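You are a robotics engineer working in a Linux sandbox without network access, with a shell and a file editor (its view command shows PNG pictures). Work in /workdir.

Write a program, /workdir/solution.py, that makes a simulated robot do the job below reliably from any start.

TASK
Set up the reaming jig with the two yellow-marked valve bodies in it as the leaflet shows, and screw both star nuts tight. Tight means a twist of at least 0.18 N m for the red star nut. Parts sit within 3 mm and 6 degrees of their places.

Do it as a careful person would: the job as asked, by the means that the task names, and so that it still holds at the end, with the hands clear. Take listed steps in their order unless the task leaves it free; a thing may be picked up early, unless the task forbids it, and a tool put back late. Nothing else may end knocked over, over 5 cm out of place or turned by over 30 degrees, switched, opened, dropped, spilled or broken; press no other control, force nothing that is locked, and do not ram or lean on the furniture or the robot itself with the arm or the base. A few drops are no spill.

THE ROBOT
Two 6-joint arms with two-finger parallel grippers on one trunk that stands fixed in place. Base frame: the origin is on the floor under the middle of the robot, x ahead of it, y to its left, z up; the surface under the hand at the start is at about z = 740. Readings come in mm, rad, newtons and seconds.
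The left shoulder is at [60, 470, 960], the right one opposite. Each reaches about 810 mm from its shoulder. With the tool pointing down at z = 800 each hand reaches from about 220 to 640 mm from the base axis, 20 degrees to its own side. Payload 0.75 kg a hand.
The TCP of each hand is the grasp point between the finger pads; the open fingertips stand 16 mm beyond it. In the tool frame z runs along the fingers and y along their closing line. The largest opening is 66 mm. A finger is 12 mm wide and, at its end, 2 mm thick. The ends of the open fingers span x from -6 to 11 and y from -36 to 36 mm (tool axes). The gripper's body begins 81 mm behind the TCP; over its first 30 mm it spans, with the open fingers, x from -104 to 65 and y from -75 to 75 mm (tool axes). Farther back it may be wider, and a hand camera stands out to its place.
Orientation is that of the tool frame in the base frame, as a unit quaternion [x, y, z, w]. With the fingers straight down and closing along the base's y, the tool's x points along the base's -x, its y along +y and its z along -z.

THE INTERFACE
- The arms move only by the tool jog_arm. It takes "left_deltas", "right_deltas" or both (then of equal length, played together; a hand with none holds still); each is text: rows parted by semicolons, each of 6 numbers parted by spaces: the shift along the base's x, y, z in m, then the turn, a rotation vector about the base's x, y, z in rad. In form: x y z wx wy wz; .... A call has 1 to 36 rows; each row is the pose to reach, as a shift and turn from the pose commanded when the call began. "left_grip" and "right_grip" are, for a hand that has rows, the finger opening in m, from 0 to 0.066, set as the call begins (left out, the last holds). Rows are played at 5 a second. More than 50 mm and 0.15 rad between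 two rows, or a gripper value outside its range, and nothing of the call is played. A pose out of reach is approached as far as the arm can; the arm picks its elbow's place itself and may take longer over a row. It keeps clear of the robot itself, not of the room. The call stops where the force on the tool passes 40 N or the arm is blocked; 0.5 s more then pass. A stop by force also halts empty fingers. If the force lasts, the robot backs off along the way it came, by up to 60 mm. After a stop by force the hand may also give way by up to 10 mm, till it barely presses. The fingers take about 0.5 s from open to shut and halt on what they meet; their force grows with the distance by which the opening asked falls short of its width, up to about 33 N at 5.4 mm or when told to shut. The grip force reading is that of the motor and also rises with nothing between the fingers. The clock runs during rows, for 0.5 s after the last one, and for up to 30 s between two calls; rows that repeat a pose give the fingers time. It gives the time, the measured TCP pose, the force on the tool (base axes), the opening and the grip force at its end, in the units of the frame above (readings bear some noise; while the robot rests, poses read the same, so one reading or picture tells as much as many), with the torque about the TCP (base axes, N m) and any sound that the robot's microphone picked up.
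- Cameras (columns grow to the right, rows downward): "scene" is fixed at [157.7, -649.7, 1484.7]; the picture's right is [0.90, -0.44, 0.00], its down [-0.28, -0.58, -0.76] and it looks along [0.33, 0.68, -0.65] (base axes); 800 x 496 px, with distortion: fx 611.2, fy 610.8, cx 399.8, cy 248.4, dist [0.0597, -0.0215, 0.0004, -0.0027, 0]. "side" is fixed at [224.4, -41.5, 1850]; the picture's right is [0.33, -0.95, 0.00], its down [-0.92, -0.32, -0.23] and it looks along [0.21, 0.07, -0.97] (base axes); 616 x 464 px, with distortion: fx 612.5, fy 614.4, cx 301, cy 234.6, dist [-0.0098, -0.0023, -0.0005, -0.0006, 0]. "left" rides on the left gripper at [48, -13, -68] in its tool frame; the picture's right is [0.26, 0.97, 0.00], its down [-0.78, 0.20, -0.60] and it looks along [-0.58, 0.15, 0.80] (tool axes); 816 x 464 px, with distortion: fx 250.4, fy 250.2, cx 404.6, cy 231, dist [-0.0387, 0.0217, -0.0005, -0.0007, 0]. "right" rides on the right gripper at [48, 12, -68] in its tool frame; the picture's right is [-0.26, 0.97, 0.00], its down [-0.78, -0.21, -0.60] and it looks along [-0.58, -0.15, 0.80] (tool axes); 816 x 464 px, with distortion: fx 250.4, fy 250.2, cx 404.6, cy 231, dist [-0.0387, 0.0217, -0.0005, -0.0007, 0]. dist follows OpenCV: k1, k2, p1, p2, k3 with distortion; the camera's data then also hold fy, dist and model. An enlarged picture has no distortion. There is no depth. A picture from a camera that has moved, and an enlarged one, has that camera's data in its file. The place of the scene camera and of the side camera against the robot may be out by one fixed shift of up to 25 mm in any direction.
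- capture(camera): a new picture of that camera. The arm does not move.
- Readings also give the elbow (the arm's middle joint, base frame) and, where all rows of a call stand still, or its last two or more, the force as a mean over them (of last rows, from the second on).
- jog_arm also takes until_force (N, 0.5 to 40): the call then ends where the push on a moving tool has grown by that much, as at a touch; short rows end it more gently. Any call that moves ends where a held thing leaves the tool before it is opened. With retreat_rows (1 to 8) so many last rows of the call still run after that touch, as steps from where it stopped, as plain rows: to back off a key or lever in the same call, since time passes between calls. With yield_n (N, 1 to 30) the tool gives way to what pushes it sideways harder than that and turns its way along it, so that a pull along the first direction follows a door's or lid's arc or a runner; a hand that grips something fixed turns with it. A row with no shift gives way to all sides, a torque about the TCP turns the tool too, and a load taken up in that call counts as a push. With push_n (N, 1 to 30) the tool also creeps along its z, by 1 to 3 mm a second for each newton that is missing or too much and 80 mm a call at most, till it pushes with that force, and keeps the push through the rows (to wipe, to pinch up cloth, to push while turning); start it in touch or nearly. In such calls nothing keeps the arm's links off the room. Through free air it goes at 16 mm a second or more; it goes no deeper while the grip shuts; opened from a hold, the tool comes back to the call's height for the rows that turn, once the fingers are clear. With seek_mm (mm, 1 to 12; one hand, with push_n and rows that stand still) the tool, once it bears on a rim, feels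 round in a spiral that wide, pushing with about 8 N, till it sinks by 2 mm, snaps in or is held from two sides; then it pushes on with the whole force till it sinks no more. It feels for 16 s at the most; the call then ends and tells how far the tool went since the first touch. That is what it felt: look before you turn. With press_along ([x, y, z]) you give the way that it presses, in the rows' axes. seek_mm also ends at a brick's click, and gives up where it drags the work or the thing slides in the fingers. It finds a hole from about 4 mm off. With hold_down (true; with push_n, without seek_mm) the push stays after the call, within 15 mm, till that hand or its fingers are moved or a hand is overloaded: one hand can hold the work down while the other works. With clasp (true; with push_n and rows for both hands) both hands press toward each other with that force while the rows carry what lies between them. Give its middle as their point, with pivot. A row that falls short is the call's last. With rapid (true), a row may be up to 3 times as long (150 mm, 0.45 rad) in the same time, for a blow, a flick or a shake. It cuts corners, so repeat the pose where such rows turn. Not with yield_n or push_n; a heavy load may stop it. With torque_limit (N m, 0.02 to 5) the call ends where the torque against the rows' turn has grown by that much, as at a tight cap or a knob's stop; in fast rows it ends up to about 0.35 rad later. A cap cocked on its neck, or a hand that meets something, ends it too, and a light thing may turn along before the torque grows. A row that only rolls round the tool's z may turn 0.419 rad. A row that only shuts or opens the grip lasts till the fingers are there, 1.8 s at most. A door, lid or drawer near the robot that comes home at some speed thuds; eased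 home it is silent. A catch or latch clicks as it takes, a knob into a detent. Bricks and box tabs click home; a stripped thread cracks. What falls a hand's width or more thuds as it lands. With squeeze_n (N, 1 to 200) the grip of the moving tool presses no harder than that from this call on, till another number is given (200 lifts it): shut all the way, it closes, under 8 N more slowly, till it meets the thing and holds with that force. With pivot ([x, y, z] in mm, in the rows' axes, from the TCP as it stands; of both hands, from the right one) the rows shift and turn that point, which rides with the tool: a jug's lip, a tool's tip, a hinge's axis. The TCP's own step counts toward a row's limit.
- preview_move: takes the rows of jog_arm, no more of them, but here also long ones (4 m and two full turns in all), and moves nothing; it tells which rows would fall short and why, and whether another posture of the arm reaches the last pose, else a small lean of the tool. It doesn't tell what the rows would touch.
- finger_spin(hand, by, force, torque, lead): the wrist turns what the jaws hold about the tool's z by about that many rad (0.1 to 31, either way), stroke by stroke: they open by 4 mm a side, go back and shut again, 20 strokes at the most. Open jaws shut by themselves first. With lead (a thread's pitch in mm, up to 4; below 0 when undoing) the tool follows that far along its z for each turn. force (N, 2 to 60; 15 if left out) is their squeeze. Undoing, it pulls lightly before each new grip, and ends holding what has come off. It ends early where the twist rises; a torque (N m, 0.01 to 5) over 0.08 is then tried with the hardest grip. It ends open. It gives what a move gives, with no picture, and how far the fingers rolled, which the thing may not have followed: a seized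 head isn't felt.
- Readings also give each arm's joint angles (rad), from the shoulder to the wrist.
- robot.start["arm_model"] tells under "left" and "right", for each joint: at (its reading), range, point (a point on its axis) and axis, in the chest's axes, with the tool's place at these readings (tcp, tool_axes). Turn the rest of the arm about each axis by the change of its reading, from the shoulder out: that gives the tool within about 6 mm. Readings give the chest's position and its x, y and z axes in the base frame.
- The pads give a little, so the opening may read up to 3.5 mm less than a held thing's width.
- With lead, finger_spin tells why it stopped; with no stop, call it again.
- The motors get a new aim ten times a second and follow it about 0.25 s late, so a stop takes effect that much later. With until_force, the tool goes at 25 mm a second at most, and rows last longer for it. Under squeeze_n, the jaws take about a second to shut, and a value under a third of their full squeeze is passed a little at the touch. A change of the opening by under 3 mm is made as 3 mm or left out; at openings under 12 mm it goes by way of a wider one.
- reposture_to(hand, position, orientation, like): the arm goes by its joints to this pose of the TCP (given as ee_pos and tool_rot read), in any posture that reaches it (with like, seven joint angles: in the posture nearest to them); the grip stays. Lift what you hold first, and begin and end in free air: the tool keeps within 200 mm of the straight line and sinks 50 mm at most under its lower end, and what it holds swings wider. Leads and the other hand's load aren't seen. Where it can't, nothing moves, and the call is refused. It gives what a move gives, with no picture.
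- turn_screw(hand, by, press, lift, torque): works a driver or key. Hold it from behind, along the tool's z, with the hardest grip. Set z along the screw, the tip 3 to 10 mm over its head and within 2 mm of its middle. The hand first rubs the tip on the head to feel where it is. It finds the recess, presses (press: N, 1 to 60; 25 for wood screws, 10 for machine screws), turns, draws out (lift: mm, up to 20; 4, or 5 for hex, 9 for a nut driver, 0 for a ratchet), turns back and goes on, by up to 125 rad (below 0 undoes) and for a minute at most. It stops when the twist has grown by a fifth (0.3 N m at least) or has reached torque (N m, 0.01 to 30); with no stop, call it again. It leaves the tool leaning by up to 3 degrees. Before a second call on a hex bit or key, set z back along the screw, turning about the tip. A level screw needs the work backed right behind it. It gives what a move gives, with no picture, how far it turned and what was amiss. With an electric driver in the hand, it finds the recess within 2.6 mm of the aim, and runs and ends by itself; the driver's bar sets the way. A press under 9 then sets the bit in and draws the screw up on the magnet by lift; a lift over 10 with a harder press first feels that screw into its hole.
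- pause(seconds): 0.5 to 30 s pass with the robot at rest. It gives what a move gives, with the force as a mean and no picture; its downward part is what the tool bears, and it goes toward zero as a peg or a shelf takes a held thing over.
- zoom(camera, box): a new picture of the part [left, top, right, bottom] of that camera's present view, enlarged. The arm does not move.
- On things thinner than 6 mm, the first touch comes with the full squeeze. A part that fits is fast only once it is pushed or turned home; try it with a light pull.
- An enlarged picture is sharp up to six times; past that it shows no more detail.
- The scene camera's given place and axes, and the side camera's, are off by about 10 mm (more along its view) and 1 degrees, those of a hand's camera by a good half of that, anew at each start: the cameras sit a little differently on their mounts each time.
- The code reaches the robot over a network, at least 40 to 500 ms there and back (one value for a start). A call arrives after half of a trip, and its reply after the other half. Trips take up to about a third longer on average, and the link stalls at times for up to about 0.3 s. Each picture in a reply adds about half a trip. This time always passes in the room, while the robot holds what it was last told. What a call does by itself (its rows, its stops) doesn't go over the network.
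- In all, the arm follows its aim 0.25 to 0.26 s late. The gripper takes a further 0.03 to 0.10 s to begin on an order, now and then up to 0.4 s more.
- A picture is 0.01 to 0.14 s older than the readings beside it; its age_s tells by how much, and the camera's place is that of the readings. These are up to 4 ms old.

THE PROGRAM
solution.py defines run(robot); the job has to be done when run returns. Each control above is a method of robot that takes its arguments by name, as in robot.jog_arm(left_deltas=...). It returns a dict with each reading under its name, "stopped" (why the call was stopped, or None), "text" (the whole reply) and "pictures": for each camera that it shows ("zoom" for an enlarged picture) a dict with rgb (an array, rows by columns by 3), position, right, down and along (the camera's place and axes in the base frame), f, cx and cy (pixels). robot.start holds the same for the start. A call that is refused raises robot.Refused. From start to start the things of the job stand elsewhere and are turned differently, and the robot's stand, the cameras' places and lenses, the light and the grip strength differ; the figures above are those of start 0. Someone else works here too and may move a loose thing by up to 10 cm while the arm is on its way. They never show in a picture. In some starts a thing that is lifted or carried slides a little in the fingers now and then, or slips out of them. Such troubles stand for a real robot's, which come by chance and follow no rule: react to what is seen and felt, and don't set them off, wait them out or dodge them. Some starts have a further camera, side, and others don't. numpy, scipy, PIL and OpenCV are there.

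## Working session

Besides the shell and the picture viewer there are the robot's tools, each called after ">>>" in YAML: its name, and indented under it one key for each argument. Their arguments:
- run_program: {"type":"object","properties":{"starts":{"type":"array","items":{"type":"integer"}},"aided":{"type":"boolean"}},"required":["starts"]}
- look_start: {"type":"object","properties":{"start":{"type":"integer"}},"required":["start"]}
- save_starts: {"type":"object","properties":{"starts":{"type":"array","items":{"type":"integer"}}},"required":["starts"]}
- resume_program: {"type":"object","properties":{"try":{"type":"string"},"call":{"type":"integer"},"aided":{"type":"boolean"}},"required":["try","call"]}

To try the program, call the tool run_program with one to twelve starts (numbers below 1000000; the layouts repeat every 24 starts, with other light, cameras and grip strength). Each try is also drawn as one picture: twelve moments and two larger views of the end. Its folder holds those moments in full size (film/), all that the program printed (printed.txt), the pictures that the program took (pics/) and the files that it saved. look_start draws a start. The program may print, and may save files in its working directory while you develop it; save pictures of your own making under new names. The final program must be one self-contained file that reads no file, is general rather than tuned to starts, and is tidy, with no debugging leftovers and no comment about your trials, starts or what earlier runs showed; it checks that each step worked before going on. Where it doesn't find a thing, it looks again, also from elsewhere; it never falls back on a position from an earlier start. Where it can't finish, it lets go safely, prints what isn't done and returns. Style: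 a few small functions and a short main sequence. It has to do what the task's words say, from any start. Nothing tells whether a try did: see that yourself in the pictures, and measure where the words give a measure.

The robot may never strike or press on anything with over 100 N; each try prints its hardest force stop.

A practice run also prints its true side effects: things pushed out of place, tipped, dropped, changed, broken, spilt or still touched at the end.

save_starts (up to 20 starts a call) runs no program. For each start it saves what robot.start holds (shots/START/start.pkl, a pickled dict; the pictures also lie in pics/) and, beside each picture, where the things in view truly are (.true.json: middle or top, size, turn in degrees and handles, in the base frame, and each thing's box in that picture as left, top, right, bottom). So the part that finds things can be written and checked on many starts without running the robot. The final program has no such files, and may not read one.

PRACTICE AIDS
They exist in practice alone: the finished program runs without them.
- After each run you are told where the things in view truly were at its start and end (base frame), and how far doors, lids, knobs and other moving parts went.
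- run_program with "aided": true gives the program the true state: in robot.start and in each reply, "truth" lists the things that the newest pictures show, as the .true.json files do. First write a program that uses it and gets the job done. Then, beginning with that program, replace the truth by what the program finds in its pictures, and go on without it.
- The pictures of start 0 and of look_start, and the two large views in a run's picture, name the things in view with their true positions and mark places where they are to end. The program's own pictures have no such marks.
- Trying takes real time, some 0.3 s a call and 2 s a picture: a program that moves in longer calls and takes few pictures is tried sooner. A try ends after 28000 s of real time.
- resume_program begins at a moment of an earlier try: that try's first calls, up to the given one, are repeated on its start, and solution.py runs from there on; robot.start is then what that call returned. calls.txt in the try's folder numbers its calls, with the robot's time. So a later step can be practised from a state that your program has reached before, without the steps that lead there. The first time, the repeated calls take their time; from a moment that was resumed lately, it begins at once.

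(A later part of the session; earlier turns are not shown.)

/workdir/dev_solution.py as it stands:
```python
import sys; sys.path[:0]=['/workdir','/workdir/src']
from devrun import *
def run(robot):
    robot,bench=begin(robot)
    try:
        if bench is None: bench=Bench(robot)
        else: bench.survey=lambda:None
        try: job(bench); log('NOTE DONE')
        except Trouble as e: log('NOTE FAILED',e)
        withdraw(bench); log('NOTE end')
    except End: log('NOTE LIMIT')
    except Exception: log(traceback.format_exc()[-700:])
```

>>> run_program:
  starts: [200,201,202,203,204,205,206,207,208,209,210,211]

```text
start 200: the program ran to its end; ended at 2088 s after 969 calls; force stops 0; side effects: none; picture: runs/039_start200/film.png
truly, at the start (base frame, mm): black vee block middle [459.0, 187.0, 753.0], turned -26.0 degrees; black vee block middle [624.0, 406.0, 753.0], turned -20.0 degrees; black vee block middle [461.0, 111.0, 753.0], turned 148.0 degrees; black vee block middle [491.0, 496.0, 753.0], turned -75.0 degrees; black vee block middle [651.0, 100.0, 753.0], turned -54.0 degrees; black vee block middle [673.0, 339.0, 753.0], turned 38.0 degrees; blue bridge plate middle [385.0, 36.0, 746.0], turned -93.0 degrees; yellow-marked valve body middle [657.0, 39.0, 765.0], turned 4.0 degrees; guide pillar middle [517.0, 354.0, 789.0], turned -120.0 degrees; knurled guide bush middle [612.0, -267.0, 751.0], turned 105.0 degrees; thick brass washer middle [597.0, -177.0, 744.0], turned -129.0 degrees; yellow-marked valve body middle [755.0, -189.0, 765.0], turned 95.0 degrees; guide pillar middle [491.0, 310.0, 789.0], turned -120.0 degrees; knurled guide bush middle [467.0, -264.0, 751.0], turned 31.0 degrees; thick brass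 washer middle [493.0, -186.0, 744.0], turned 51.0 degrees; red star nut middle [388.0, -263.0, 750.0], turned -106.0 degrees
truly, at the end (base frame, mm): black vee block middle [570.0, 177.0, 766.0], turned 180.0 degrees; black vee block middle [570.0, 123.0, 766.0], turned 0.0 degrees; black vee block middle [543.0, 51.0, 766.0], turned -90.0 degrees; black vee block middle [570.0, 23.0, 766.0], turned 0.0 degrees; black vee block middle [543.0, 150.0, 766.0], turned -90.0 degrees; black vee block middle [570.0, 77.0, 766.0], turned 0.0 degrees; blue bridge plate middle [570.0, 101.0, 829.0], turned -90.0 degrees; yellow-marked valve body middle [559.0, 50.0, 798.0], turned -90.0 degrees; guide pillar middle [570.0, -32.0, 792.0], turned -85.0 degrees; knurled guide bush middle [571.0, 151.0, 836.0], turned 179.0 degrees; thick brass washer middle [570.0, -2.0, 839.0], turned -137.0 degrees; yellow-marked valve body middle [558.0, 150.0, 798.0], turned -90.0 degrees; guide pillar middle [570.0, 232.0, 791.0], turned 172.0 degrees; knurled guide bush middle [571.0, 51.0, 835.0], turned 75.0 degrees; thick brass washer middle [571.0, 202.0, 839.0], turned 89.0 degrees; red star nut middle [570.0, -2.0, 853.0], turned 158.0 degrees

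start 201: the program ran to its end; ended at 1462 s after 705 calls; force stops 0; side effects: none; picture: runs/039_start201/film.png
truly, at the start (base frame, mm): black vee block middle [586.0, 166.0, 753.0], turned -105.0 degrees; black vee block middle [370.0, -12.0, 753.0], turned 21.0 degrees; black vee block middle [425.0, 228.0, 753.0], turned 63.0 degrees; black vee block middle [490.0, 215.0, 753.0], turned 96.0 degrees; black vee block middle [278.0, 166.0, 753.0], turned -156.0 degrees; black vee block middle [427.0, 183.0, 753.0], turned -24.0 degrees; blue bridge plate middle [295.0, -26.0, 746.0], turned 86.0 degrees; yellow-marked valve body middle [604.0, -74.0, 765.0], turned -71.0 degrees; guide pillar middle [523.0, 336.0, 789.0], turned -116.0 degrees; knurled guide bush middle [562.0, -228.0, 751.0], turned 54.0 degrees; thick brass washer middle [455.0, -351.0, 744.0], turned -87.0 degrees; yellow-marked valve body middle [572.0, -364.0, 765.0], turned -43.0 degrees; guide pillar middle [501.0, 291.0, 789.0], turned -116.0 degrees; knurled guide bush middle [280.0, -347.0, 751.0], turned 168.0 degrees; thick brass washer middle [318.0, -227.0, 744.0], turned -24.0 degrees; red star nut middle [421.0, -279.0, 750.0], turned 60.0 degrees
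truly, at the end (base frame, mm): black vee block middle [443.0, 50.0, 766.0], turned 90.0 degrees; black vee block middle [470.0, -23.0, 766.0], turned 0.0 degrees; black vee block middle [443.0, -49.0, 766.0], turned 90.0 degrees; black vee block middle [470.0, -77.0, 766.0], turned 0.0 degrees; black vee block middle [470.0, 23.0, 766.0], turned 0.0 degrees; black vee block middle [470.0, 77.0, 766.0], turned -180.0 degrees; blue bridge plate middle [471.0, 0.0, 829.0], turned 90.0 degrees; yellow-marked valve body middle [459.0, -49.0, 798.0], turned -90.0 degrees; guide pillar middle [470.0, -132.0, 792.0], turned 0.0 degrees; knurled guide bush middle [471.0, -50.0, 835.0], turned 67.0 degrees; thick brass washer middle [471.0, 102.0, 839.0], turned -52.0 degrees; yellow-marked valve body middle [458.0, 50.0, 798.0], turned -90.0 degrees; guide pillar middle [470.0, 132.0, 792.0], turned -177.0 degrees; knurled guide bush middle [471.0, 50.0, 836.0], turned -18.0 degrees; thick brass washer middle [471.0, -102.0, 839.0], turned -24.0 degrees; red star nut middle [470.0, 102.0, 853.0], turned -51.0 degrees

start 202: the program ran to its end; ended at 1432 s after 698 calls; force stops 0; side effects: none; picture: runs/039_start202/film.png
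truly, at the start (base frame, mm): black vee block middle [356.0, 300.0, 753.0], turned 176.0 degrees; black vee block middle [311.0, 258.0, 753.0], turned -7.0 degrees; black vee block middle [442.0, 179.0, 753.0], turned 172.0 degrees; black vee block middle [550.0, -55.0, 753.0], turned -173.0 degrees; black vee block middle [565.0, 107.0, 753.0], turned -98.0 degrees; black vee block middle [375.0, 101.0, 753.0], turned -93.0 degrees; blue bridge plate middle [285.0, -77.0, 746.0], turned 83.0 degrees; yellow-marked valve body middle [470.0, -216.0, 765.0], turned 110.0 degrees; guide pillar middle [532.0, 299.0, 789.0], turned -66.0 degrees; knurled guide bush middle [538.0, -448.0, 751.0], turned 145.0 degrees; thick brass washer middle [285.0, -305.0, 744.0], turned 152.0 degrees; yellow-marked valve body middle [470.0, -348.0, 765.0], turned 54.0 degrees; guide pillar middle [553.0, 254.0, 789.0], turned -66.0 degrees; knurled guide bush middle [579.0, -104.0, 751.0], turned 164.0 degrees; thick brass washer middle [359.0, -83.0, 744.0], turned 47.0 degrees; red star nut middle [269.0, -362.0, 750.0], turned -104.0 degrees
truly, at the end (base frame, mm): black vee block middle [470.0, -23.0, 766.0], turned -180.0 degrees; black vee block middle [470.0, 77.0, 766.0], turned -179.0 degrees; black vee block middle [470.0, -77.0, 766.0], turned -180.0 degrees; black vee block middle [470.0, 23.0, 766.0], turned 1.0 degrees; black vee block middle [443.0, 50.0, 766.0], turned -89.0 degrees; black vee block middle [443.0, -49.0, 766.0], turned -90.0 degrees; blue bridge plate middle [471.0, 0.0, 829.0], turned -90.0 degrees; yellow-marked valve body middle [458.0, -50.0, 798.0], turned -90.0 degrees; guide pillar middle [470.0, -132.0, 791.0], turned -21.0 degrees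; knurled guide bush middle [471.0, 50.0, 836.0], turned -85.0 degrees; thick brass washer middle [471.0, -102.0, 839.0], turned -130.0 degrees; yellow-marked valve body middle [458.0, 50.0, 798.0], turned -89.0 degrees; guide pillar middle [470.0, 132.0, 792.0], turned -125.0 degrees; knurled guide bush middle [470.0, -50.0, 835.0], turned 123.0 degrees; thick brass washer middle [470.0, 102.0, 839.0], turned 64.0 degrees; red star nut middle [470.0, 102.0, 853.0], turned 50.0 degrees

start 203: the program ran to its end; ended at 1438 s after 719 calls; force stops 0; side effects: none; picture: runs/039_start203/film.png
truly, at the start (base frame, mm): black vee block middle [509.0, 203.0, 753.0], turned -91.0 degrees; black vee block middle [360.0, 160.0, 753.0], turned 76.0 degrees; black vee block middle [560.0, 310.0, 753.0], turned -139.0 degrees; black vee block middle [278.0, 110.0, 753.0], turned 152.0 degrees; black vee block middle [541.0, 93.0, 753.0], turned -46.0 degrees; black vee block middle [277.0, 161.0, 753.0], turned -49.0 degrees; blue bridge plate middle [289.0, -153.0, 746.0], turned 77.0 degrees; yellow-marked valve body middle [564.0, -303.0, 765.0], turned -180.0 degrees; guide pillar middle [413.0, 327.0, 789.0], turned -109.0 degrees; knurled guide bush middle [429.0, -382.0, 751.0], turned -37.0 degrees; thick brass washer middle [515.0, -456.0, 744.0], turned 157.0 degrees; yellow-marked valve body middle [402.0, -289.0, 765.0], turned -24.0 degrees; guide pillar middle [396.0, 279.0, 789.0], turned -109.0 degrees; knurled guide bush middle [372.0, -379.0, 751.0], turned 105.0 degrees; thick brass washer middle [381.0, 37.0, 744.0], turned -129.0 degrees; red star nut middle [293.0, -385.0, 750.0], turned 13.0 degrees
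truly, at the end (base frame, mm): black vee block middle [470.0, 77.0, 766.0], turned 0.0 degrees; black vee block middle [470.0, 23.0, 766.0], turned 0.0 degrees; black vee block middle [443.0, -49.0, 766.0], turned 90.0 degrees; black vee block middle [470.0, -77.0, 766.0], turned -180.0 degrees; black vee block middle [443.0, 50.0, 766.0], turned 90.0 degrees; blue bridge plate middle [471.0, 0.0, 829.0], turned -90.0 degrees; yellow-marked valve body middle [459.0, -50.0, 798.0], turned -90.0 degrees; guide pillar middle [470.0, -132.0, 792.0], turned -158.0 degrees; knurled guide bush middle [471.0, 50.0, 836.0], turned 171.0 degrees; thick brass washer middle [471.0, -102.0, 839.0], turned -160.0 degrees; yellow-marked valve body middle [458.0, 50.0, 798.0], turned -90.0 degrees; guide pillar middle [470.0, 132.0, 792.0], turned -171.0 degrees; knurled guide bush middle [471.0, -49.0, 835.0], turned -137.0 degrees; thick brass washer middle [470.0, 102.0, 839.0], turned -169.0 degrees; red star nut middle [470.0, 102.0, 853.0], turned -150.0 degrees; red star nut middle [470.0, -102.0, 853.0], turned 56.0 degrees

start 204: the program ran to its end; ended at 1843 s after 816 calls; force stops 0; side effects: none; picture: runs/039_start204/film.png
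truly, at the start (base frame, mm): black vee block middle [541.0, 152.0, 753.0], turned -152.0 degrees; black vee block middle [461.0, 307.0, 753.0], turned -168.0 degrees; black vee block middle [381.0, 345.0, 753.0], turned -151.0 degrees; black vee block middle [307.0, 166.0, 753.0], turned -17.0 degrees; black vee block middle [326.0, 236.0, 753.0], turned 164.0 degrees; black vee block middle [548.0, 230.0, 753.0], turned -129.0 degrees; blue bridge plate middle [308.0, -114.0, 746.0], turned 93.0 degrees; yellow-marked valve body middle [599.0, -201.0, 765.0], turned -45.0 degrees; guide pillar middle [461.0, 209.0, 789.0], turned -117.0 degrees; knurled guide bush middle [395.0, 66.0, 751.0], turned 49.0 degrees; thick brass washer middle [501.0, -370.0, 744.0], turned -51.0 degrees; yellow-marked valve body middle [377.0, -347.0, 765.0], turned 8.0 degrees; guide pillar middle [438.0, 164.0, 789.0], turned -117.0 degrees; knurled guide bush middle [505.0, -459.0, 751.0], turned 35.0 degrees; thick brass washer middle [373.0, -97.0, 744.0], turned 123.0 degrees; red star nut middle [404.0, -436.0, 750.0], turned 117.0 degrees
truly, at the end (base frame, mm): black vee block middle [443.0, 0.0, 766.0], turned -90.0 degrees; black vee block middle [470.0, -73.0, 766.0], turned -180.0 degrees; black vee block middle [469.0, -27.0, 766.0], turned 0.0 degrees; black vee block middle [469.0, 27.0, 766.0], turned 0.0 degrees; black vee block middle [443.0, -100.0, 766.0], turned 90.0 degrees; black vee block middle [471.0, -127.0, 766.0], turned 0.0 degrees; blue bridge plate middle [470.0, -50.0, 829.0], turned -90.0 degrees; yellow-marked valve body middle [459.0, -100.0, 798.0], turned -90.0 degrees; guide pillar middle [470.0, 82.0, 792.0], turned -173.0 degrees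; knurled guide bush middle [471.0, 0.0, 836.0], turned -2.0 degrees; thick brass washer middle [471.0, 52.0, 839.0], turned -95.0 degrees; yellow-marked valve body middle [458.0, 0.0, 798.0], turned -90.0 degrees; guide pillar middle [470.0, -182.0, 791.0], turned -127.0 degrees; knurled guide bush middle [471.0, -100.0, 836.0], turned 75.0 degrees; thick brass washer middle [470.0, -152.0, 839.0], turned 140.0 degrees; red star nut middle [470.0, 52.0, 853.0], turned -9.0 degrees

start 205: the program ran to its end; ended at 2024 s after 939 calls; force stops 1, the hardest at 40 N; side effects: none; picture: runs/039_start205/film.png
truly, at the start (base frame, mm): black vee block middle [392.0, 370.0, 753.0], turned -5.0 degrees; black vee block middle [560.0, 236.0, 753.0], turned -100.0 degrees; black vee block middle [530.0, 466.0, 753.0], turned 92.0 degrees; black vee block middle [395.0, 235.0, 753.0], turned 46.0 degrees; black vee block middle [611.0, 107.0, 753.0], turned 173.0 degrees; black vee block middle [545.0, 348.0, 753.0], turned 102.0 degrees; blue bridge plate middle [376.0, 17.0, 746.0], turned -116.0 degrees; yellow-marked valve body middle [615.0, -10.0, 765.0], turned -141.0 degrees; guide pillar middle [647.0, 295.0, 789.0], turned -103.0 degrees; knurled guide bush middle [492.0, -240.0, 751.0], turned 73.0 degrees; thick brass washer middle [655.0, -344.0, 744.0], turned 129.0 degrees; yellow-marked valve body middle [476.0, -441.0, 765.0], turned 82.0 degrees; guide pillar middle [636.0, 246.0, 789.0], turned -103.0 degrees; knurled guide bush middle [447.0, -324.0, 751.0], turned 11.0 degrees; thick brass washer middle [433.0, -158.0, 744.0], turned -155.0 degrees; red star nut middle [401.0, -383.0, 750.0], turned -13.0 degrees
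truly, at the end (base frame, mm): black vee block middle [520.0, -77.0, 766.0], turned -180.0 degrees; black vee block middle [520.0, 23.0, 766.0], turned 0.0 degrees; black vee block middle [520.0, -23.0, 766.0], turned -180.0 degrees; black vee block middle [493.0, -50.0, 766.0], turned -90.0 degrees; black vee block middle [493.0, 50.0, 766.0], turned -90.0 degrees; black vee block middle [520.0, 77.0, 766.0], turned -180.0 degrees; blue bridge plate middle [521.0, 0.0, 829.0], turned -90.0 degrees; yellow-marked valve body middle [508.0, -49.0, 798.0], turned -90.0 degrees; guide pillar middle [520.0, -132.0, 791.0], turned -157.0 degrees; knurled guide bush middle [521.0, -49.0, 835.0], turned 44.0 degrees; thick brass washer middle [520.0, -102.0, 839.0], turned 158.0 degrees; yellow-marked valve body middle [508.0, 50.0, 798.0], turned -90.0 degrees; guide pillar middle [520.0, 132.0, 792.0], turned -143.0 degrees; knurled guide bush middle [521.0, 50.0, 836.0], turned 134.0 degrees; thick brass washer middle [520.0, 102.0, 839.0], turned -139.0 degrees; red star nut middle [520.0, -102.0, 853.0], turned 48.0 degrees

start 206: the program ran to its end; ended at 1910 s after 932 calls; force stops 0; side effects: none; picture: runs/039_start206/film.png
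truly, at the start (base frame, mm): black vee block middle [635.0, 327.0, 753.0], turned 20.0 degrees; black vee block middle [458.0, 503.0, 753.0], turned 121.0 degrees; black vee block middle [536.0, 380.0, 753.0], turned -115.0 degrees; black vee block middle [436.0, 99.0, 753.0], turned 85.0 degrees; black vee block middle [693.0, 449.0, 753.0], turned -35.0 degrees; black vee block middle [512.0, 482.0, 753.0], turned -36.0 degrees; blue bridge plate middle [444.0, 297.0, 746.0], turned 83.0 degrees; yellow-marked valve body middle [630.0, -61.0, 765.0], turned -122.0 degrees; guide pillar middle [610.0, 445.0, 789.0], turned -90.0 degrees; knurled guide bush middle [707.0, 248.0, 751.0], turned -5.0 degrees; thick brass washer middle [403.0, -24.0, 744.0], turned -11.0 degrees; yellow-marked valve body middle [454.0, -173.0, 765.0], turned -35.0 degrees; guide pillar middle [610.0, 395.0, 789.0], turned -90.0 degrees; knurled guide bush middle [368.0, -267.0, 751.0], turned 74.0 degrees; thick brass washer middle [388.0, 106.0, 744.0], turned 26.0 degrees; red star nut middle [458.0, -287.0, 750.0], turned 87.0 degrees
truly, at the end (base frame, mm): black vee block middle [543.0, 200.0, 766.0], turned 90.0 degrees; black vee block middle [570.0, 127.0, 766.0], turned 179.0 degrees; black vee block middle [570.0, 227.0, 766.0], turned 0.0 degrees; black vee block middle [570.0, 73.0, 766.0], turned -1.0 degrees; black vee block middle [569.0, 173.0, 766.0], turned 0.0 degrees; black vee block middle [543.0, 100.0, 766.0], turned 89.0 degrees; blue bridge plate middle [570.0, 150.0, 829.0], turned -90.0 degrees; yellow-marked valve body middle [558.0, 200.0, 798.0], turned -90.0 degrees; guide pillar middle [570.0, 282.0, 791.0], turned 179.0 degrees; knurled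 guide bush middle [570.0, 100.0, 836.0], turned 4.0 degrees; thick brass washer middle [570.0, 253.0, 839.0], turned -3.0 degrees; yellow-marked valve body middle [558.0, 100.0, 798.0], turned -91.0 degrees; guide pillar middle [570.0, 18.0, 791.0], turned -145.0 degrees; knurled guide bush middle [571.0, 200.0, 835.0], turned -151.0 degrees; thick brass washer middle [569.0, 49.0, 839.0], turned -27.0 degrees; red star nut middle [570.0, 48.0, 853.0], turned 147.0 degrees

start 207: the program ran to its end; ended at 1846 s after 941 calls; force stops 0; side effects: none; picture: runs/039_start207/film.png
truly, at the start (base frame, mm): black vee block middle [613.0, -65.0, 753.0], turned 70.0 degrees; black vee block middle [547.0, 183.0, 753.0], turned 124.0 degrees; black vee block middle [558.0, 287.0, 753.0], turned 78.0 degrees; black vee block middle [312.0, 154.0, 753.0], turned -159.0 degrees; black vee block middle [616.0, 223.0, 753.0], turned 112.0 degrees; black vee block middle [593.0, 17.0, 753.0], turned -41.0 degrees; blue bridge plate middle [367.0, -105.0, 746.0], turned 112.0 degrees; yellow-marked valve body middle [433.0, -464.0, 765.0], turned 43.0 degrees; guide pillar middle [466.0, 296.0, 789.0], turned -70.0 degrees; knurled guide bush middle [458.0, -302.0, 751.0], turned -118.0 degrees; thick brass washer middle [608.0, -243.0, 744.0], turned 134.0 degrees; yellow-marked valve body middle [614.0, -173.0, 765.0], turned 165.0 degrees; guide pillar middle [483.0, 249.0, 789.0], turned -70.0 degrees; knurled guide bush middle [529.0, -264.0, 751.0], turned 3.0 degrees; thick brass washer middle [345.0, -319.0, 744.0], turned -140.0 degrees; red star nut middle [596.0, -388.0, 750.0], turned 90.0 degrees
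truly, at the end (base frame, mm): black vee block middle [493.0, 1.0, 766.0], turned 90.0 degrees; black vee block middle [493.0, -100.0, 766.0], turned 90.0 degrees; black vee block middle [520.0, -72.0, 766.0], turned 0.0 degrees; black vee block middle [520.0, -27.0, 766.0], turned -180.0 degrees; black vee block middle [520.0, 28.0, 766.0], turned -180.0 degrees; black vee block middle [521.0, -126.0, 766.0], turned 0.0 degrees; blue bridge plate middle [521.0, -49.0, 829.0], turned -90.0 degrees; yellow-marked valve body middle [508.0, 1.0, 798.0], turned -90.0 degrees; guide pillar middle [520.0, 83.0, 792.0], turned -83.0 degrees; knurled guide bush middle [521.0, -99.0, 835.0], turned 68.0 degrees; thick brass washer middle [520.0, -152.0, 839.0], turned 163.0 degrees; yellow-marked valve body middle [509.0, -100.0, 798.0], turned -90.0 degrees; guide pillar middle [520.0, -182.0, 792.0], turned -89.0 degrees; knurled guide bush middle [521.0, 1.0, 836.0], turned -77.0 degrees; thick brass washer middle [520.0, 52.0, 839.0], turned 84.0 degrees; red star nut middle [520.0, -152.0, 853.0], turned -93.0 degrees

start 208: the program ran to its end; ended at 1611 s after 843 calls; force stops 0; side effects: none; picture: runs/039_start208/film.png
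truly, at the start (base frame, mm): black vee block middle [376.0, 182.0, 753.0], turned -159.0 degrees; black vee block middle [488.0, 440.0, 753.0], turned -180.0 degrees; black vee block middle [334.0, 341.0, 753.0], turned -54.0 degrees; black vee block middle [583.0, 57.0, 753.0], turned 37.0 degrees; black vee block middle [379.0, 103.0, 753.0], turned -96.0 degrees; black vee block middle [445.0, 305.0, 753.0], turned 128.0 degrees; blue bridge plate middle [315.0, 127.0, 746.0], turned -93.0 degrees; yellow-marked valve body middle [561.0, -41.0, 765.0], turned -54.0 degrees; guide pillar middle [583.0, 363.0, 789.0], turned -79.0 degrees; knurled guide bush middle [464.0, -119.0, 751.0], turned -67.0 degrees; thick brass washer middle [505.0, -167.0, 744.0], turned -87.0 degrees; yellow-marked valve body middle [432.0, -219.0, 765.0], turned 88.0 degrees; guide pillar middle [593.0, 314.0, 789.0], turned -79.0 degrees; knurled guide bush middle [646.0, -189.0, 751.0], turned -20.0 degrees; thick brass washer middle [374.0, -292.0, 744.0], turned 179.0 degrees; red star nut middle [461.0, -292.0, 750.0], turned 100.0 degrees
truly, at the end (base frame, mm): black vee block middle [443.0, 150.0, 766.0], turned -90.0 degrees; black vee block middle [470.0, 77.0, 766.0], turned -180.0 degrees; black vee block middle [469.0, 123.0, 766.0], turned 0.0 degrees; black vee block middle [443.0, 50.0, 766.0], turned 90.0 degrees; black vee block middle [470.0, 177.0, 766.0], turned 0.0 degrees; black vee block middle [470.0, 23.0, 766.0], turned 0.0 degrees; blue bridge plate middle [471.0, 100.0, 829.0], turned -90.0 degrees; yellow-marked valve body middle [458.0, 51.0, 798.0], turned -90.0 degrees; guide pillar middle [470.0, 232.0, 792.0], turned -158.0 degrees; knurled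 guide bush middle [470.0, 150.0, 835.0], turned -56.0 degrees; thick brass washer middle [470.0, 202.0, 839.0], turned -49.0 degrees; yellow-marked valve body middle [458.0, 150.0, 798.0], turned -90.0 degrees; guide pillar middle [470.0, -32.0, 791.0], turned 127.0 degrees; knurled guide bush middle [471.0, 51.0, 836.0], turned 13.0 degrees; thick brass washer middle [470.0, -1.0, 839.0], turned 53.0 degrees; red star nut middle [470.0, 202.0, 853.0], turned -53.0 degrees

start 209: the program ran to its end; ended at 1898 s after 934 calls; force stops 0; side effects: none; picture: runs/039_start209/film.png
truly, at the start (base frame, mm): black vee block middle [387.0, 438.0, 753.0], turned -6.0 degrees; black vee block middle [352.0, 322.0, 753.0], turned 145.0 degrees; black vee block middle [360.0, 369.0, 753.0], turned -153.0 degrees; black vee block middle [289.0, 274.0, 753.0], turned -177.0 degrees; black vee block middle [619.0, 444.0, 753.0], turned 162.0 degrees; black vee block middle [285.0, 509.0, 753.0], turned 46.0 degrees; blue bridge plate middle [578.0, 113.0, 746.0], turned -87.0 degrees; yellow-marked valve body middle [414.0, -193.0, 765.0], turned 131.0 degrees; guide pillar middle [474.0, 361.0, 789.0], turned -70.0 degrees; knurled guide bush middle [272.0, -86.0, 751.0], turned 141.0 degrees; thick brass washer middle [329.0, -105.0, 744.0], turned -78.0 degrees; yellow-marked valve body middle [605.0, -258.0, 765.0], turned -9.0 degrees; guide pillar middle [491.0, 314.0, 789.0], turned -70.0 degrees; knurled guide bush middle [314.0, -361.0, 751.0], turned -148.0 degrees; thick brass washer middle [316.0, -209.0, 744.0], turned -126.0 degrees; red star nut middle [334.0, -272.0, 750.0], turned -104.0 degrees
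truly, at the end (base frame, mm): black vee block middle [470.0, 177.0, 766.0], turned -180.0 degrees; black vee block middle [470.0, 77.0, 766.0], turned -180.0 degrees; black vee block middle [470.0, 123.0, 766.0], turned 0.0 degrees; black vee block middle [470.0, 23.0, 766.0], turned 0.0 degrees; black vee block middle [443.0, 51.0, 766.0], turned 90.0 degrees; black vee block middle [443.0, 150.0, 766.0], turned -90.0 degrees; blue bridge plate middle [471.0, 100.0, 829.0], turned -90.0 degrees; yellow-marked valve body middle [458.0, 150.0, 798.0], turned -90.0 degrees; guide pillar middle [470.0, -32.0, 791.0], turned 14.0 degrees; knurled guide bush middle [471.0, 149.0, 836.0], turned 160.0 degrees; thick brass washer middle [471.0, 202.0, 839.0], turned 101.0 degrees; yellow-marked valve body middle [459.0, 51.0, 798.0], turned -90.0 degrees; guide pillar middle [470.0, 232.0, 792.0], turned -133.0 degrees; knurled guide bush middle [471.0, 50.0, 835.0], turned 75.0 degrees; thick brass washer middle [470.0, -2.0, 839.0], turned 150.0 degrees; red star nut middle [470.0, -2.0, 853.0], turned -123.0 degrees

start 210: the program ran to its end; ended at 1614 s after 831 calls; force stops 0; side effects: none; picture: runs/039_start210/film.png
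truly, at the start (base frame, mm): black vee block middle [503.0, 478.0, 753.0], turned -26.0 degrees; black vee block middle [364.0, 547.0, 753.0], turned 79.0 degrees; black vee block middle [309.0, 212.0, 753.0], turned 177.0 degrees; black vee block middle [441.0, 405.0, 753.0], turned 163.0 degrees; black vee block middle [572.0, 361.0, 753.0], turned -120.0 degrees; black vee block middle [515.0, 424.0, 753.0], turned -179.0 degrees; blue bridge plate middle [376.0, 161.0, 746.0], turned -91.0 degrees; yellow-marked valve body middle [563.0, -279.0, 765.0], turned -154.0 degrees; guide pillar middle [660.0, 455.0, 789.0], turned -69.0 degrees; knurled guide bush middle [448.0, -295.0, 751.0], turned -47.0 degrees; thick brass washer middle [588.0, 119.0, 744.0], turned -45.0 degrees; yellow-marked valve body middle [465.0, -106.0, 765.0], turned 147.0 degrees; guide pillar middle [679.0, 408.0, 789.0], turned -69.0 degrees; knurled guide bush middle [442.0, 27.0, 751.0], turned -2.0 degrees; thick brass washer middle [428.0, 110.0, 744.0], turned 175.0 degrees; red star nut middle [473.0, -29.0, 750.0], turned 94.0 degrees
truly, at the end (base frame, mm): black vee block middle [520.0, 227.0, 766.0], turned 0.0 degrees; black vee block middle [520.0, 173.0, 766.0], turned 180.0 degrees; black vee block middle [493.0, 200.0, 766.0], turned 90.0 degrees; black vee block middle [520.0, 127.0, 766.0], turned 0.0 degrees; black vee block middle [520.0, 73.0, 766.0], turned 180.0 degrees; black vee block middle [493.0, 100.0, 766.0], turned 90.0 degrees; blue bridge plate middle [520.0, 150.0, 829.0], turned -90.0 degrees; yellow-marked valve body middle [508.0, 100.0, 798.0], turned -90.0 degrees; guide pillar middle [520.0, 18.0, 792.0], turned -104.0 degrees; knurled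 guide bush middle [521.0, 100.0, 835.0], turned 17.0 degrees; thick brass washer middle [521.0, 48.0, 839.0], turned -69.0 degrees; yellow-marked valve body middle [508.0, 200.0, 798.0], turned -90.0 degrees; guide pillar middle [520.0, 282.0, 791.0], turned -125.0 degrees; knurled guide bush middle [521.0, 200.0, 836.0], turned -27.0 degrees; thick brass washer middle [521.0, 252.0, 839.0], turned 136.0 degrees; red star nut middle [520.0, 48.0, 853.0], turned -132.0 degrees

start 211: the program ran to its end; ended at 1567 s after 684 calls; force stops 0; side effects: none; picture: runs/039_start211/film.png
truly, at the start (base frame, mm): black vee block middle [287.0, 254.0, 753.0], turned 8.0 degrees; black vee block middle [499.0, 194.0, 753.0], turned -138.0 degrees; black vee block middle [374.0, 355.0, 753.0], turned -12.0 degrees; black vee block middle [596.0, 204.0, 753.0], turned -119.0 degrees; black vee block middle [425.0, 431.0, 753.0], turned -70.0 degrees; black vee block middle [405.0, 266.0, 753.0], turned -171.0 degrees; blue bridge plate middle [345.0, 18.0, 746.0], turned 89.0 degrees; yellow-marked valve body middle [563.0, 83.0, 765.0], turned -66.0 degrees; guide pillar middle [505.0, 310.0, 789.0], turned -62.0 degrees; knurled guide bush middle [372.0, -184.0, 751.0], turned -46.0 degrees; thick brass washer middle [365.0, -349.0, 744.0], turned 5.0 degrees; yellow-marked valve body middle [496.0, -296.0, 765.0], turned -56.0 degrees; guide pillar middle [528.0, 266.0, 789.0], turned -62.0 degrees; knurled guide bush middle [559.0, -109.0, 751.0], turned -78.0 degrees; thick brass washer middle [297.0, -374.0, 744.0], turned 49.0 degrees; red star nut middle [275.0, -36.0, 750.0], turned 36.0 degrees
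truly, at the end (base frame, mm): black vee block middle [470.0, 23.0, 766.0], turned -180.0 degrees; black vee block middle [443.0, 50.0, 766.0], turned 90.0 degrees; black vee block middle [470.0, -77.0, 766.0], turned 0.0 degrees; black vee block middle [470.0, -23.0, 766.0], turned -180.0 degrees; black vee block middle [443.0, -50.0, 766.0], turned -90.0 degrees; black vee block middle [470.0, 77.0, 766.0], turned -180.0 degrees; blue bridge plate middle [471.0, 0.0, 829.0], turned 90.0 degrees; yellow-marked valve body middle [458.0, -49.0, 798.0], turned -90.0 degrees; guide pillar middle [470.0, -132.0, 792.0], turned 15.0 degrees; knurled guide bush middle [471.0, 51.0, 836.0], turned 92.0 degrees; thick brass washer middle [471.0, -102.0, 839.0], turned 30.0 degrees; yellow-marked valve body middle [458.0, 51.0, 798.0], turned -90.0 degrees; guide pillar middle [470.0, 132.0, 792.0], turned -125.0 degrees; knurled guide bush middle [471.0, -49.0, 835.0], turned -80.0 degrees; thick brass washer middle [471.0, 102.0, 839.0], turned -84.0 degrees; red star nut middle [470.0, 102.0, 853.0], turned 47.0 degrees
```

```bash
cd /workdir; cp final.py final_039.py; rm -rf src_039; cp -r src src_039; for s in runs/039_start2*; do echo "$s: $(wc -c < $s/printed.txt) $(head -c 200 $s/printed.txt)"; done; ls runs/039_start200 runs/039_start200/film; python -c "
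from PIL import Image
print(Image.open('runs/039_start200/film.png').size)"
```

```text
runs/039_start200: 0 
runs/039_start201: 0 
runs/039_start202: 0 
runs/039_start203: 0 
runs/039_start204: 0 
runs/039_start205: 0 
runs/039_start206: 0 
runs/039_start207: 0 
runs/039_start208: 0 
runs/039_start209: 0 
runs/039_start210: 0 
runs/039_start211: 0 
runs/039_start200:
calls.txt
film
film.png
pics
printed.txt
solution.py

runs/039_start200/film:
00_0s.png
01_54s.png
02_125s.png
03_198s.png
04_322s.png
05_509s.png
06_703s.png
07_980s.png
08_1205s.png
09_1491s.png
10_1742s.png
11_2088s.png
(1280, 1000)
```

View /workdir/runs/039_start205/film.png

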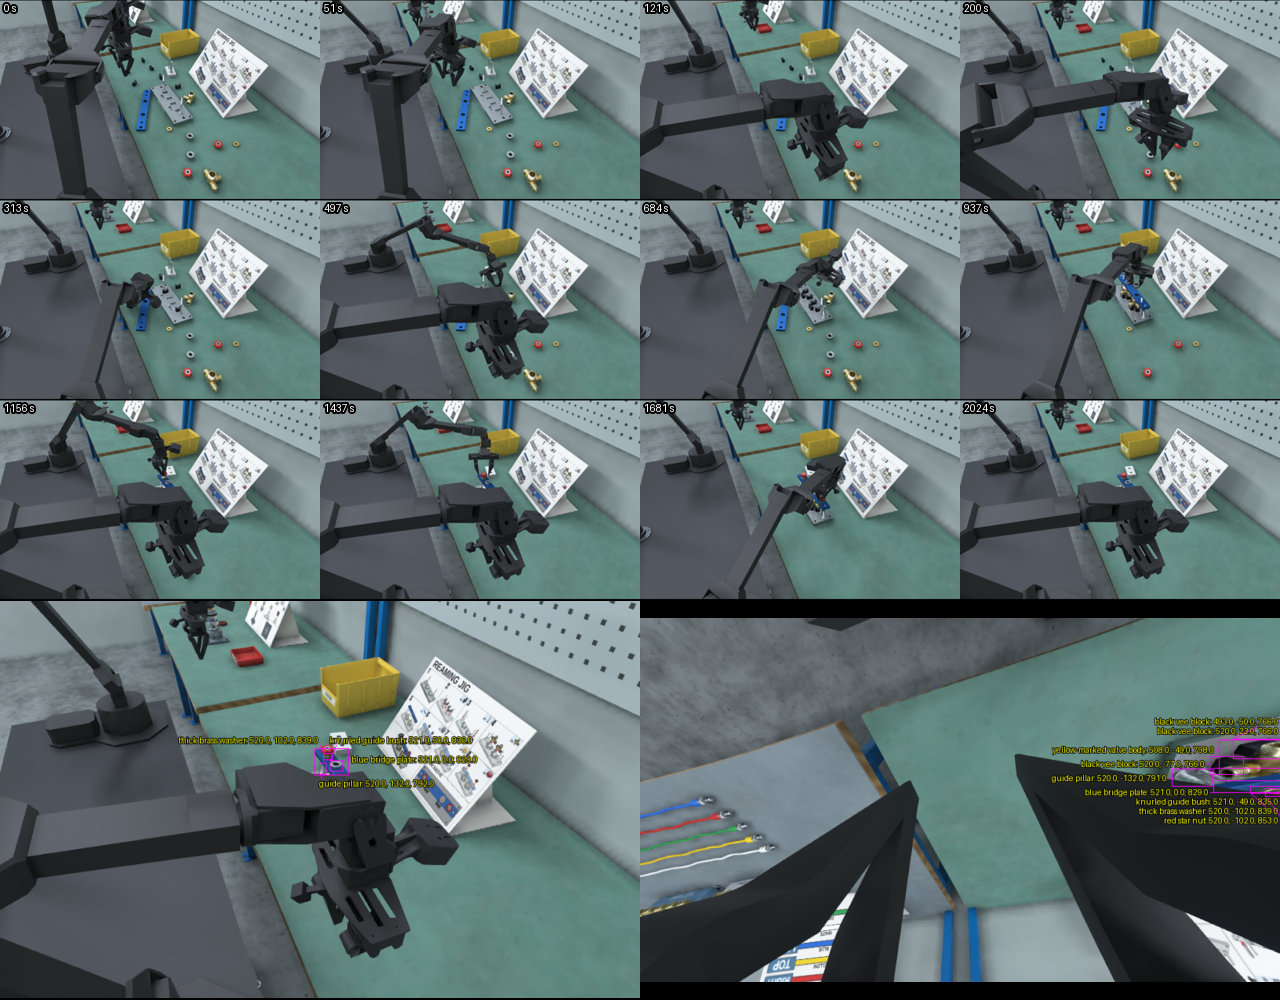

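```bash
cd /workdir; ls runs/039_start200/pics | tail -6; cat > ends.py <<'E'
# last hand pictures of each start of a run -> view/a.png
import sys,glob,cv2,numpy as np
ims=[]
for d in sorted(glob.glob('runs/%s_start*'%sys.argv[1])):
    f=sorted([p for p in glob.glob(d+'/pics/*') if p[-3:] in('png','jpg')],key=lambda p:int(p.split('/')[-1].split('_')[0]))[int(sys.argv[2]) if sys.argv[2:] else -1]
    im=cv2.resize(cv2.imread(f),(408,232),interpolation=cv2.INTER_AREA); cv2.putText(im,d[-3:]+' '+f.split('/')[-1],(4,16),0,.5,(0,255,255),1); ims.append(im)
while len(ims)%3: ims.append(ims[0]*0)
cv2.imwrite('view/a.png',np.vstack([np.hstack(ims[i:i+3]) for i in range(0,len(ims),3)]))
E
python ends.py 039; head -3 runs/039_start200/calls.txt; grep -c . runs/039_start200/calls.txt; grep -v -E "jog_arm$|capture$" runs/039_start205/calls.txt | head -20
```

```text
694_left.json
694_left.png
985_left.json
985_left.png
989_left.json
989_left.png
1 1.9 s reposture_to
2 4.0 s reposture_to
3 5.8 s jog_arm
969
1 1.8 s reposture_to
2 3.9 s reposture_to
334 703.8 s reposture_to
394 819.8 s reposture_to
899 1953.9 s reposture_to
912 1974.2 s reposture_to
937 2021.1 s reposture_to
```

View /workdir/view/a.png

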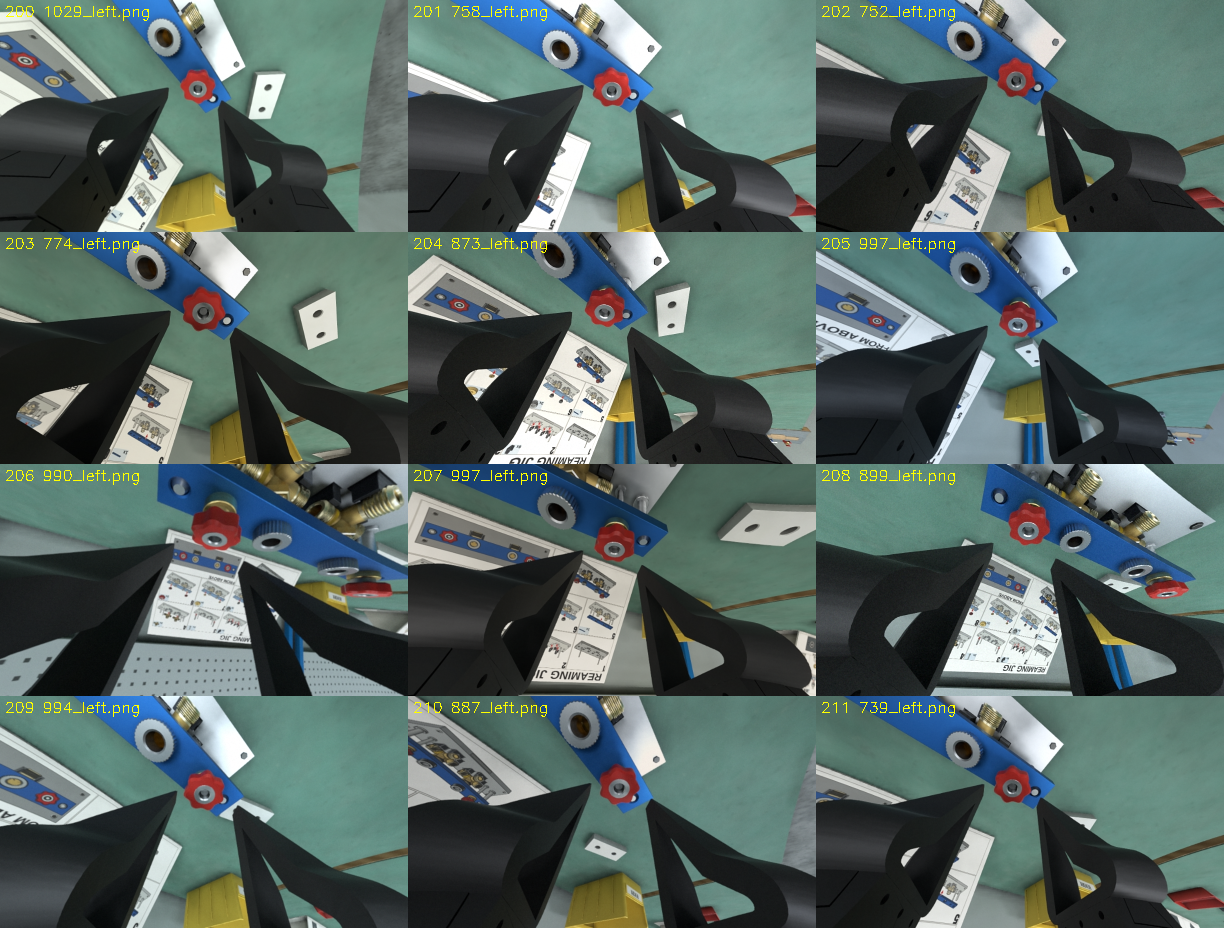

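```bash
cd /workdir; for d in runs/036_start*; do echo -n "${d: -3}: "; grep -E "stroke|NOTE screw" $d/log.txt | awk '/screw/{printf " | %s%.0f:", substr($5,1,1),$6; n=0; next} {printf " %s", $(NF-1)}' | sed -E 's/0\././g' | awk -F'|' '{for(i=2;i<=NF;i++){n=split($i,a," "); printf "| %s",a[1]; for(j=2;j<=n;j++) if(j==3||j>n-5) printf " %s",a[j]; printf " "}; print ""}'; done
```

```text
120: 121: | l0: .04 .00 .04 .01 .04 .02 | l30: .05 .10 .11 .18 .36 .46 | l0: .26 .42 .35 
123: 124: | l23: .00 .05 .08 .07 .06 .04 | r0: .05 .03 .09 .07 .47 .47 | l23: .11 .24 .34 .33 
125: | l30: .06 .07 .12 .10 .10 .07 | r0: .00 .04 .06 .07 .10 .39 | r0: .41 .36 | l30: .21 .30 .35 .40 
128: | l0: .07 .01 .05 .01 .07 .04 | l41: .11 .12 .17 .21 .36 .61 | l0: .30 .47 .53 
129: | l0: .05 .02 .01 .02 .05 .05 | r0: .04 .11 .08 .32 .34 .48 | l0: .31 .42 .41 
130: | l0: .06 .06 .04 .08 .07 .03 | r0: .06 .04 .07 .08 .33 .53 | l0: .24 .59 .60 
131: | l0: .03 .07 .10 .02 .02 .06 | r0: .06 .00 .08 .08 .37 .44 | l0: .29 .54 .61 
136: | l23: .09 .00 .07 .08 .09 .10 | l0: .05 .04 .13 .11 .33 .36 | l23: .15 .27 .37 .64 
137: | l0: .03 .04 .02 .03 .06 .02 | r23: .05 .10 .11 .20 .43 .38 | l0: .30 .63 .70 
139: | l0: .08 .02 .05 .04 .04 .05 | r0: .01 .04 .07 .10 .47 .45 | l0: .21 .49 .62 
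```

```bash
cd /workdir; cp dev_solution.py solution.py; cat devrun.py | head -70
```

```text
import sys,os,pickle,copyreg,traceback,json; sys.path[:0]=['/workdir','/workdir/src']
from h_work import *
from rec import Recorder,End
import b_models
KINDS={k.name:k for k in vars(b_models).values() if isinstance(k,Kind)}
def kind_of(n): return KINDS[n]
copyreg.pickle(Kind,lambda k:(kind_of,(k.name,)))
def snap(view,bench,tag,extra=(),without=None):
    im=view.rgb[:,:,::-1].copy(); J=getattr(view,'jig',None)
    ts=[(Thing(JIG,bench.jig.place if J is None else J),(0,255,255))]+[(t,(255,0,255)) for t in [*bench.things,*bench.carried(view),*extra] if t is not without]
    al=in_view(view,[t for t,_ in ts])
    for k,(t,c) in enumerate(ts):
        T=al[k+1][1]; P,_=view.visible(t.kind.shape,T,al[:k+1]+al[k+2:])
        for u in view.pixels(apply(T,P)): cv2.circle(im,(int(u[0]*16),int(u[1]*16)),5,c,-1,cv2.LINE_AA,4)
    cv2.imwrite('s%04d_%s.jpg'%(dev.robot.n,tag),im[::-1,::-1],[1,92])
dev.snap=snap
def save(bench):
    bench.__dict__.pop('survey',None)
    rs=[a.robot for a in bench.arms]
    for a in bench.arms: a.robot=None
    pickle.dump(bench,open('b%04d.pkl'%dev.robot.n,'wb'))
    for a,r in zip(bench.arms,rs): a.robot=r
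dev.save=save
def loadb(path,robot=None):
    b=pickle.load(open(path,'rb'))
    for a,o in zip(b.arms,b.arms[::-1]):
        a.robot=robot; a.partner=o
        if not hasattr(a,'adrift'): a.adrift=True; a.slack=a.slack*0
    b.arms=tuple(b.arms); b.__dict__.setdefault("upset",set())
    for t in b.things:
        if not hasattr(t,'sunk'): t.sunk=0.
        if t.seat is not None: t.seat=min(t.kind.seats,key=lambda s:norm(s-t.seat))
    return b
def begin(robot):
    robot=dev.robot=Recorder(robot); dev.f=open('log.txt','w')
    if robot.start['t']>0:
        run,n,*m=open('/workdir/resume.txt').read().split(); robot.n=int((m or [n])[0])
        b=loadb('/workdir/runs/%s/b%04d.pkl'%(run,int(n)),robot)
        for a in b.arms if m else (): a.read(robot.start); a.aim=a.q-a.give(a.q)[0]; a.adrift=True
        return robot,b
    return robot,None
dev.nuts=lambda: [(t['centre'],t['yaw']) for t in dev.robot.truth or [] if 'nut' in t['name']]

def truth(kind,place):
    ts=[t for t in dev.robot.truth or [] if kind.name.split()[-1] in t['name']] if dev.robot and place is not None else []
    return min(((t['centre'],t['yaw']) for t in ts),key=lambda c:norm(c[0]-apply(place,kind.middle)),default='')
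dev.truth=truth
```

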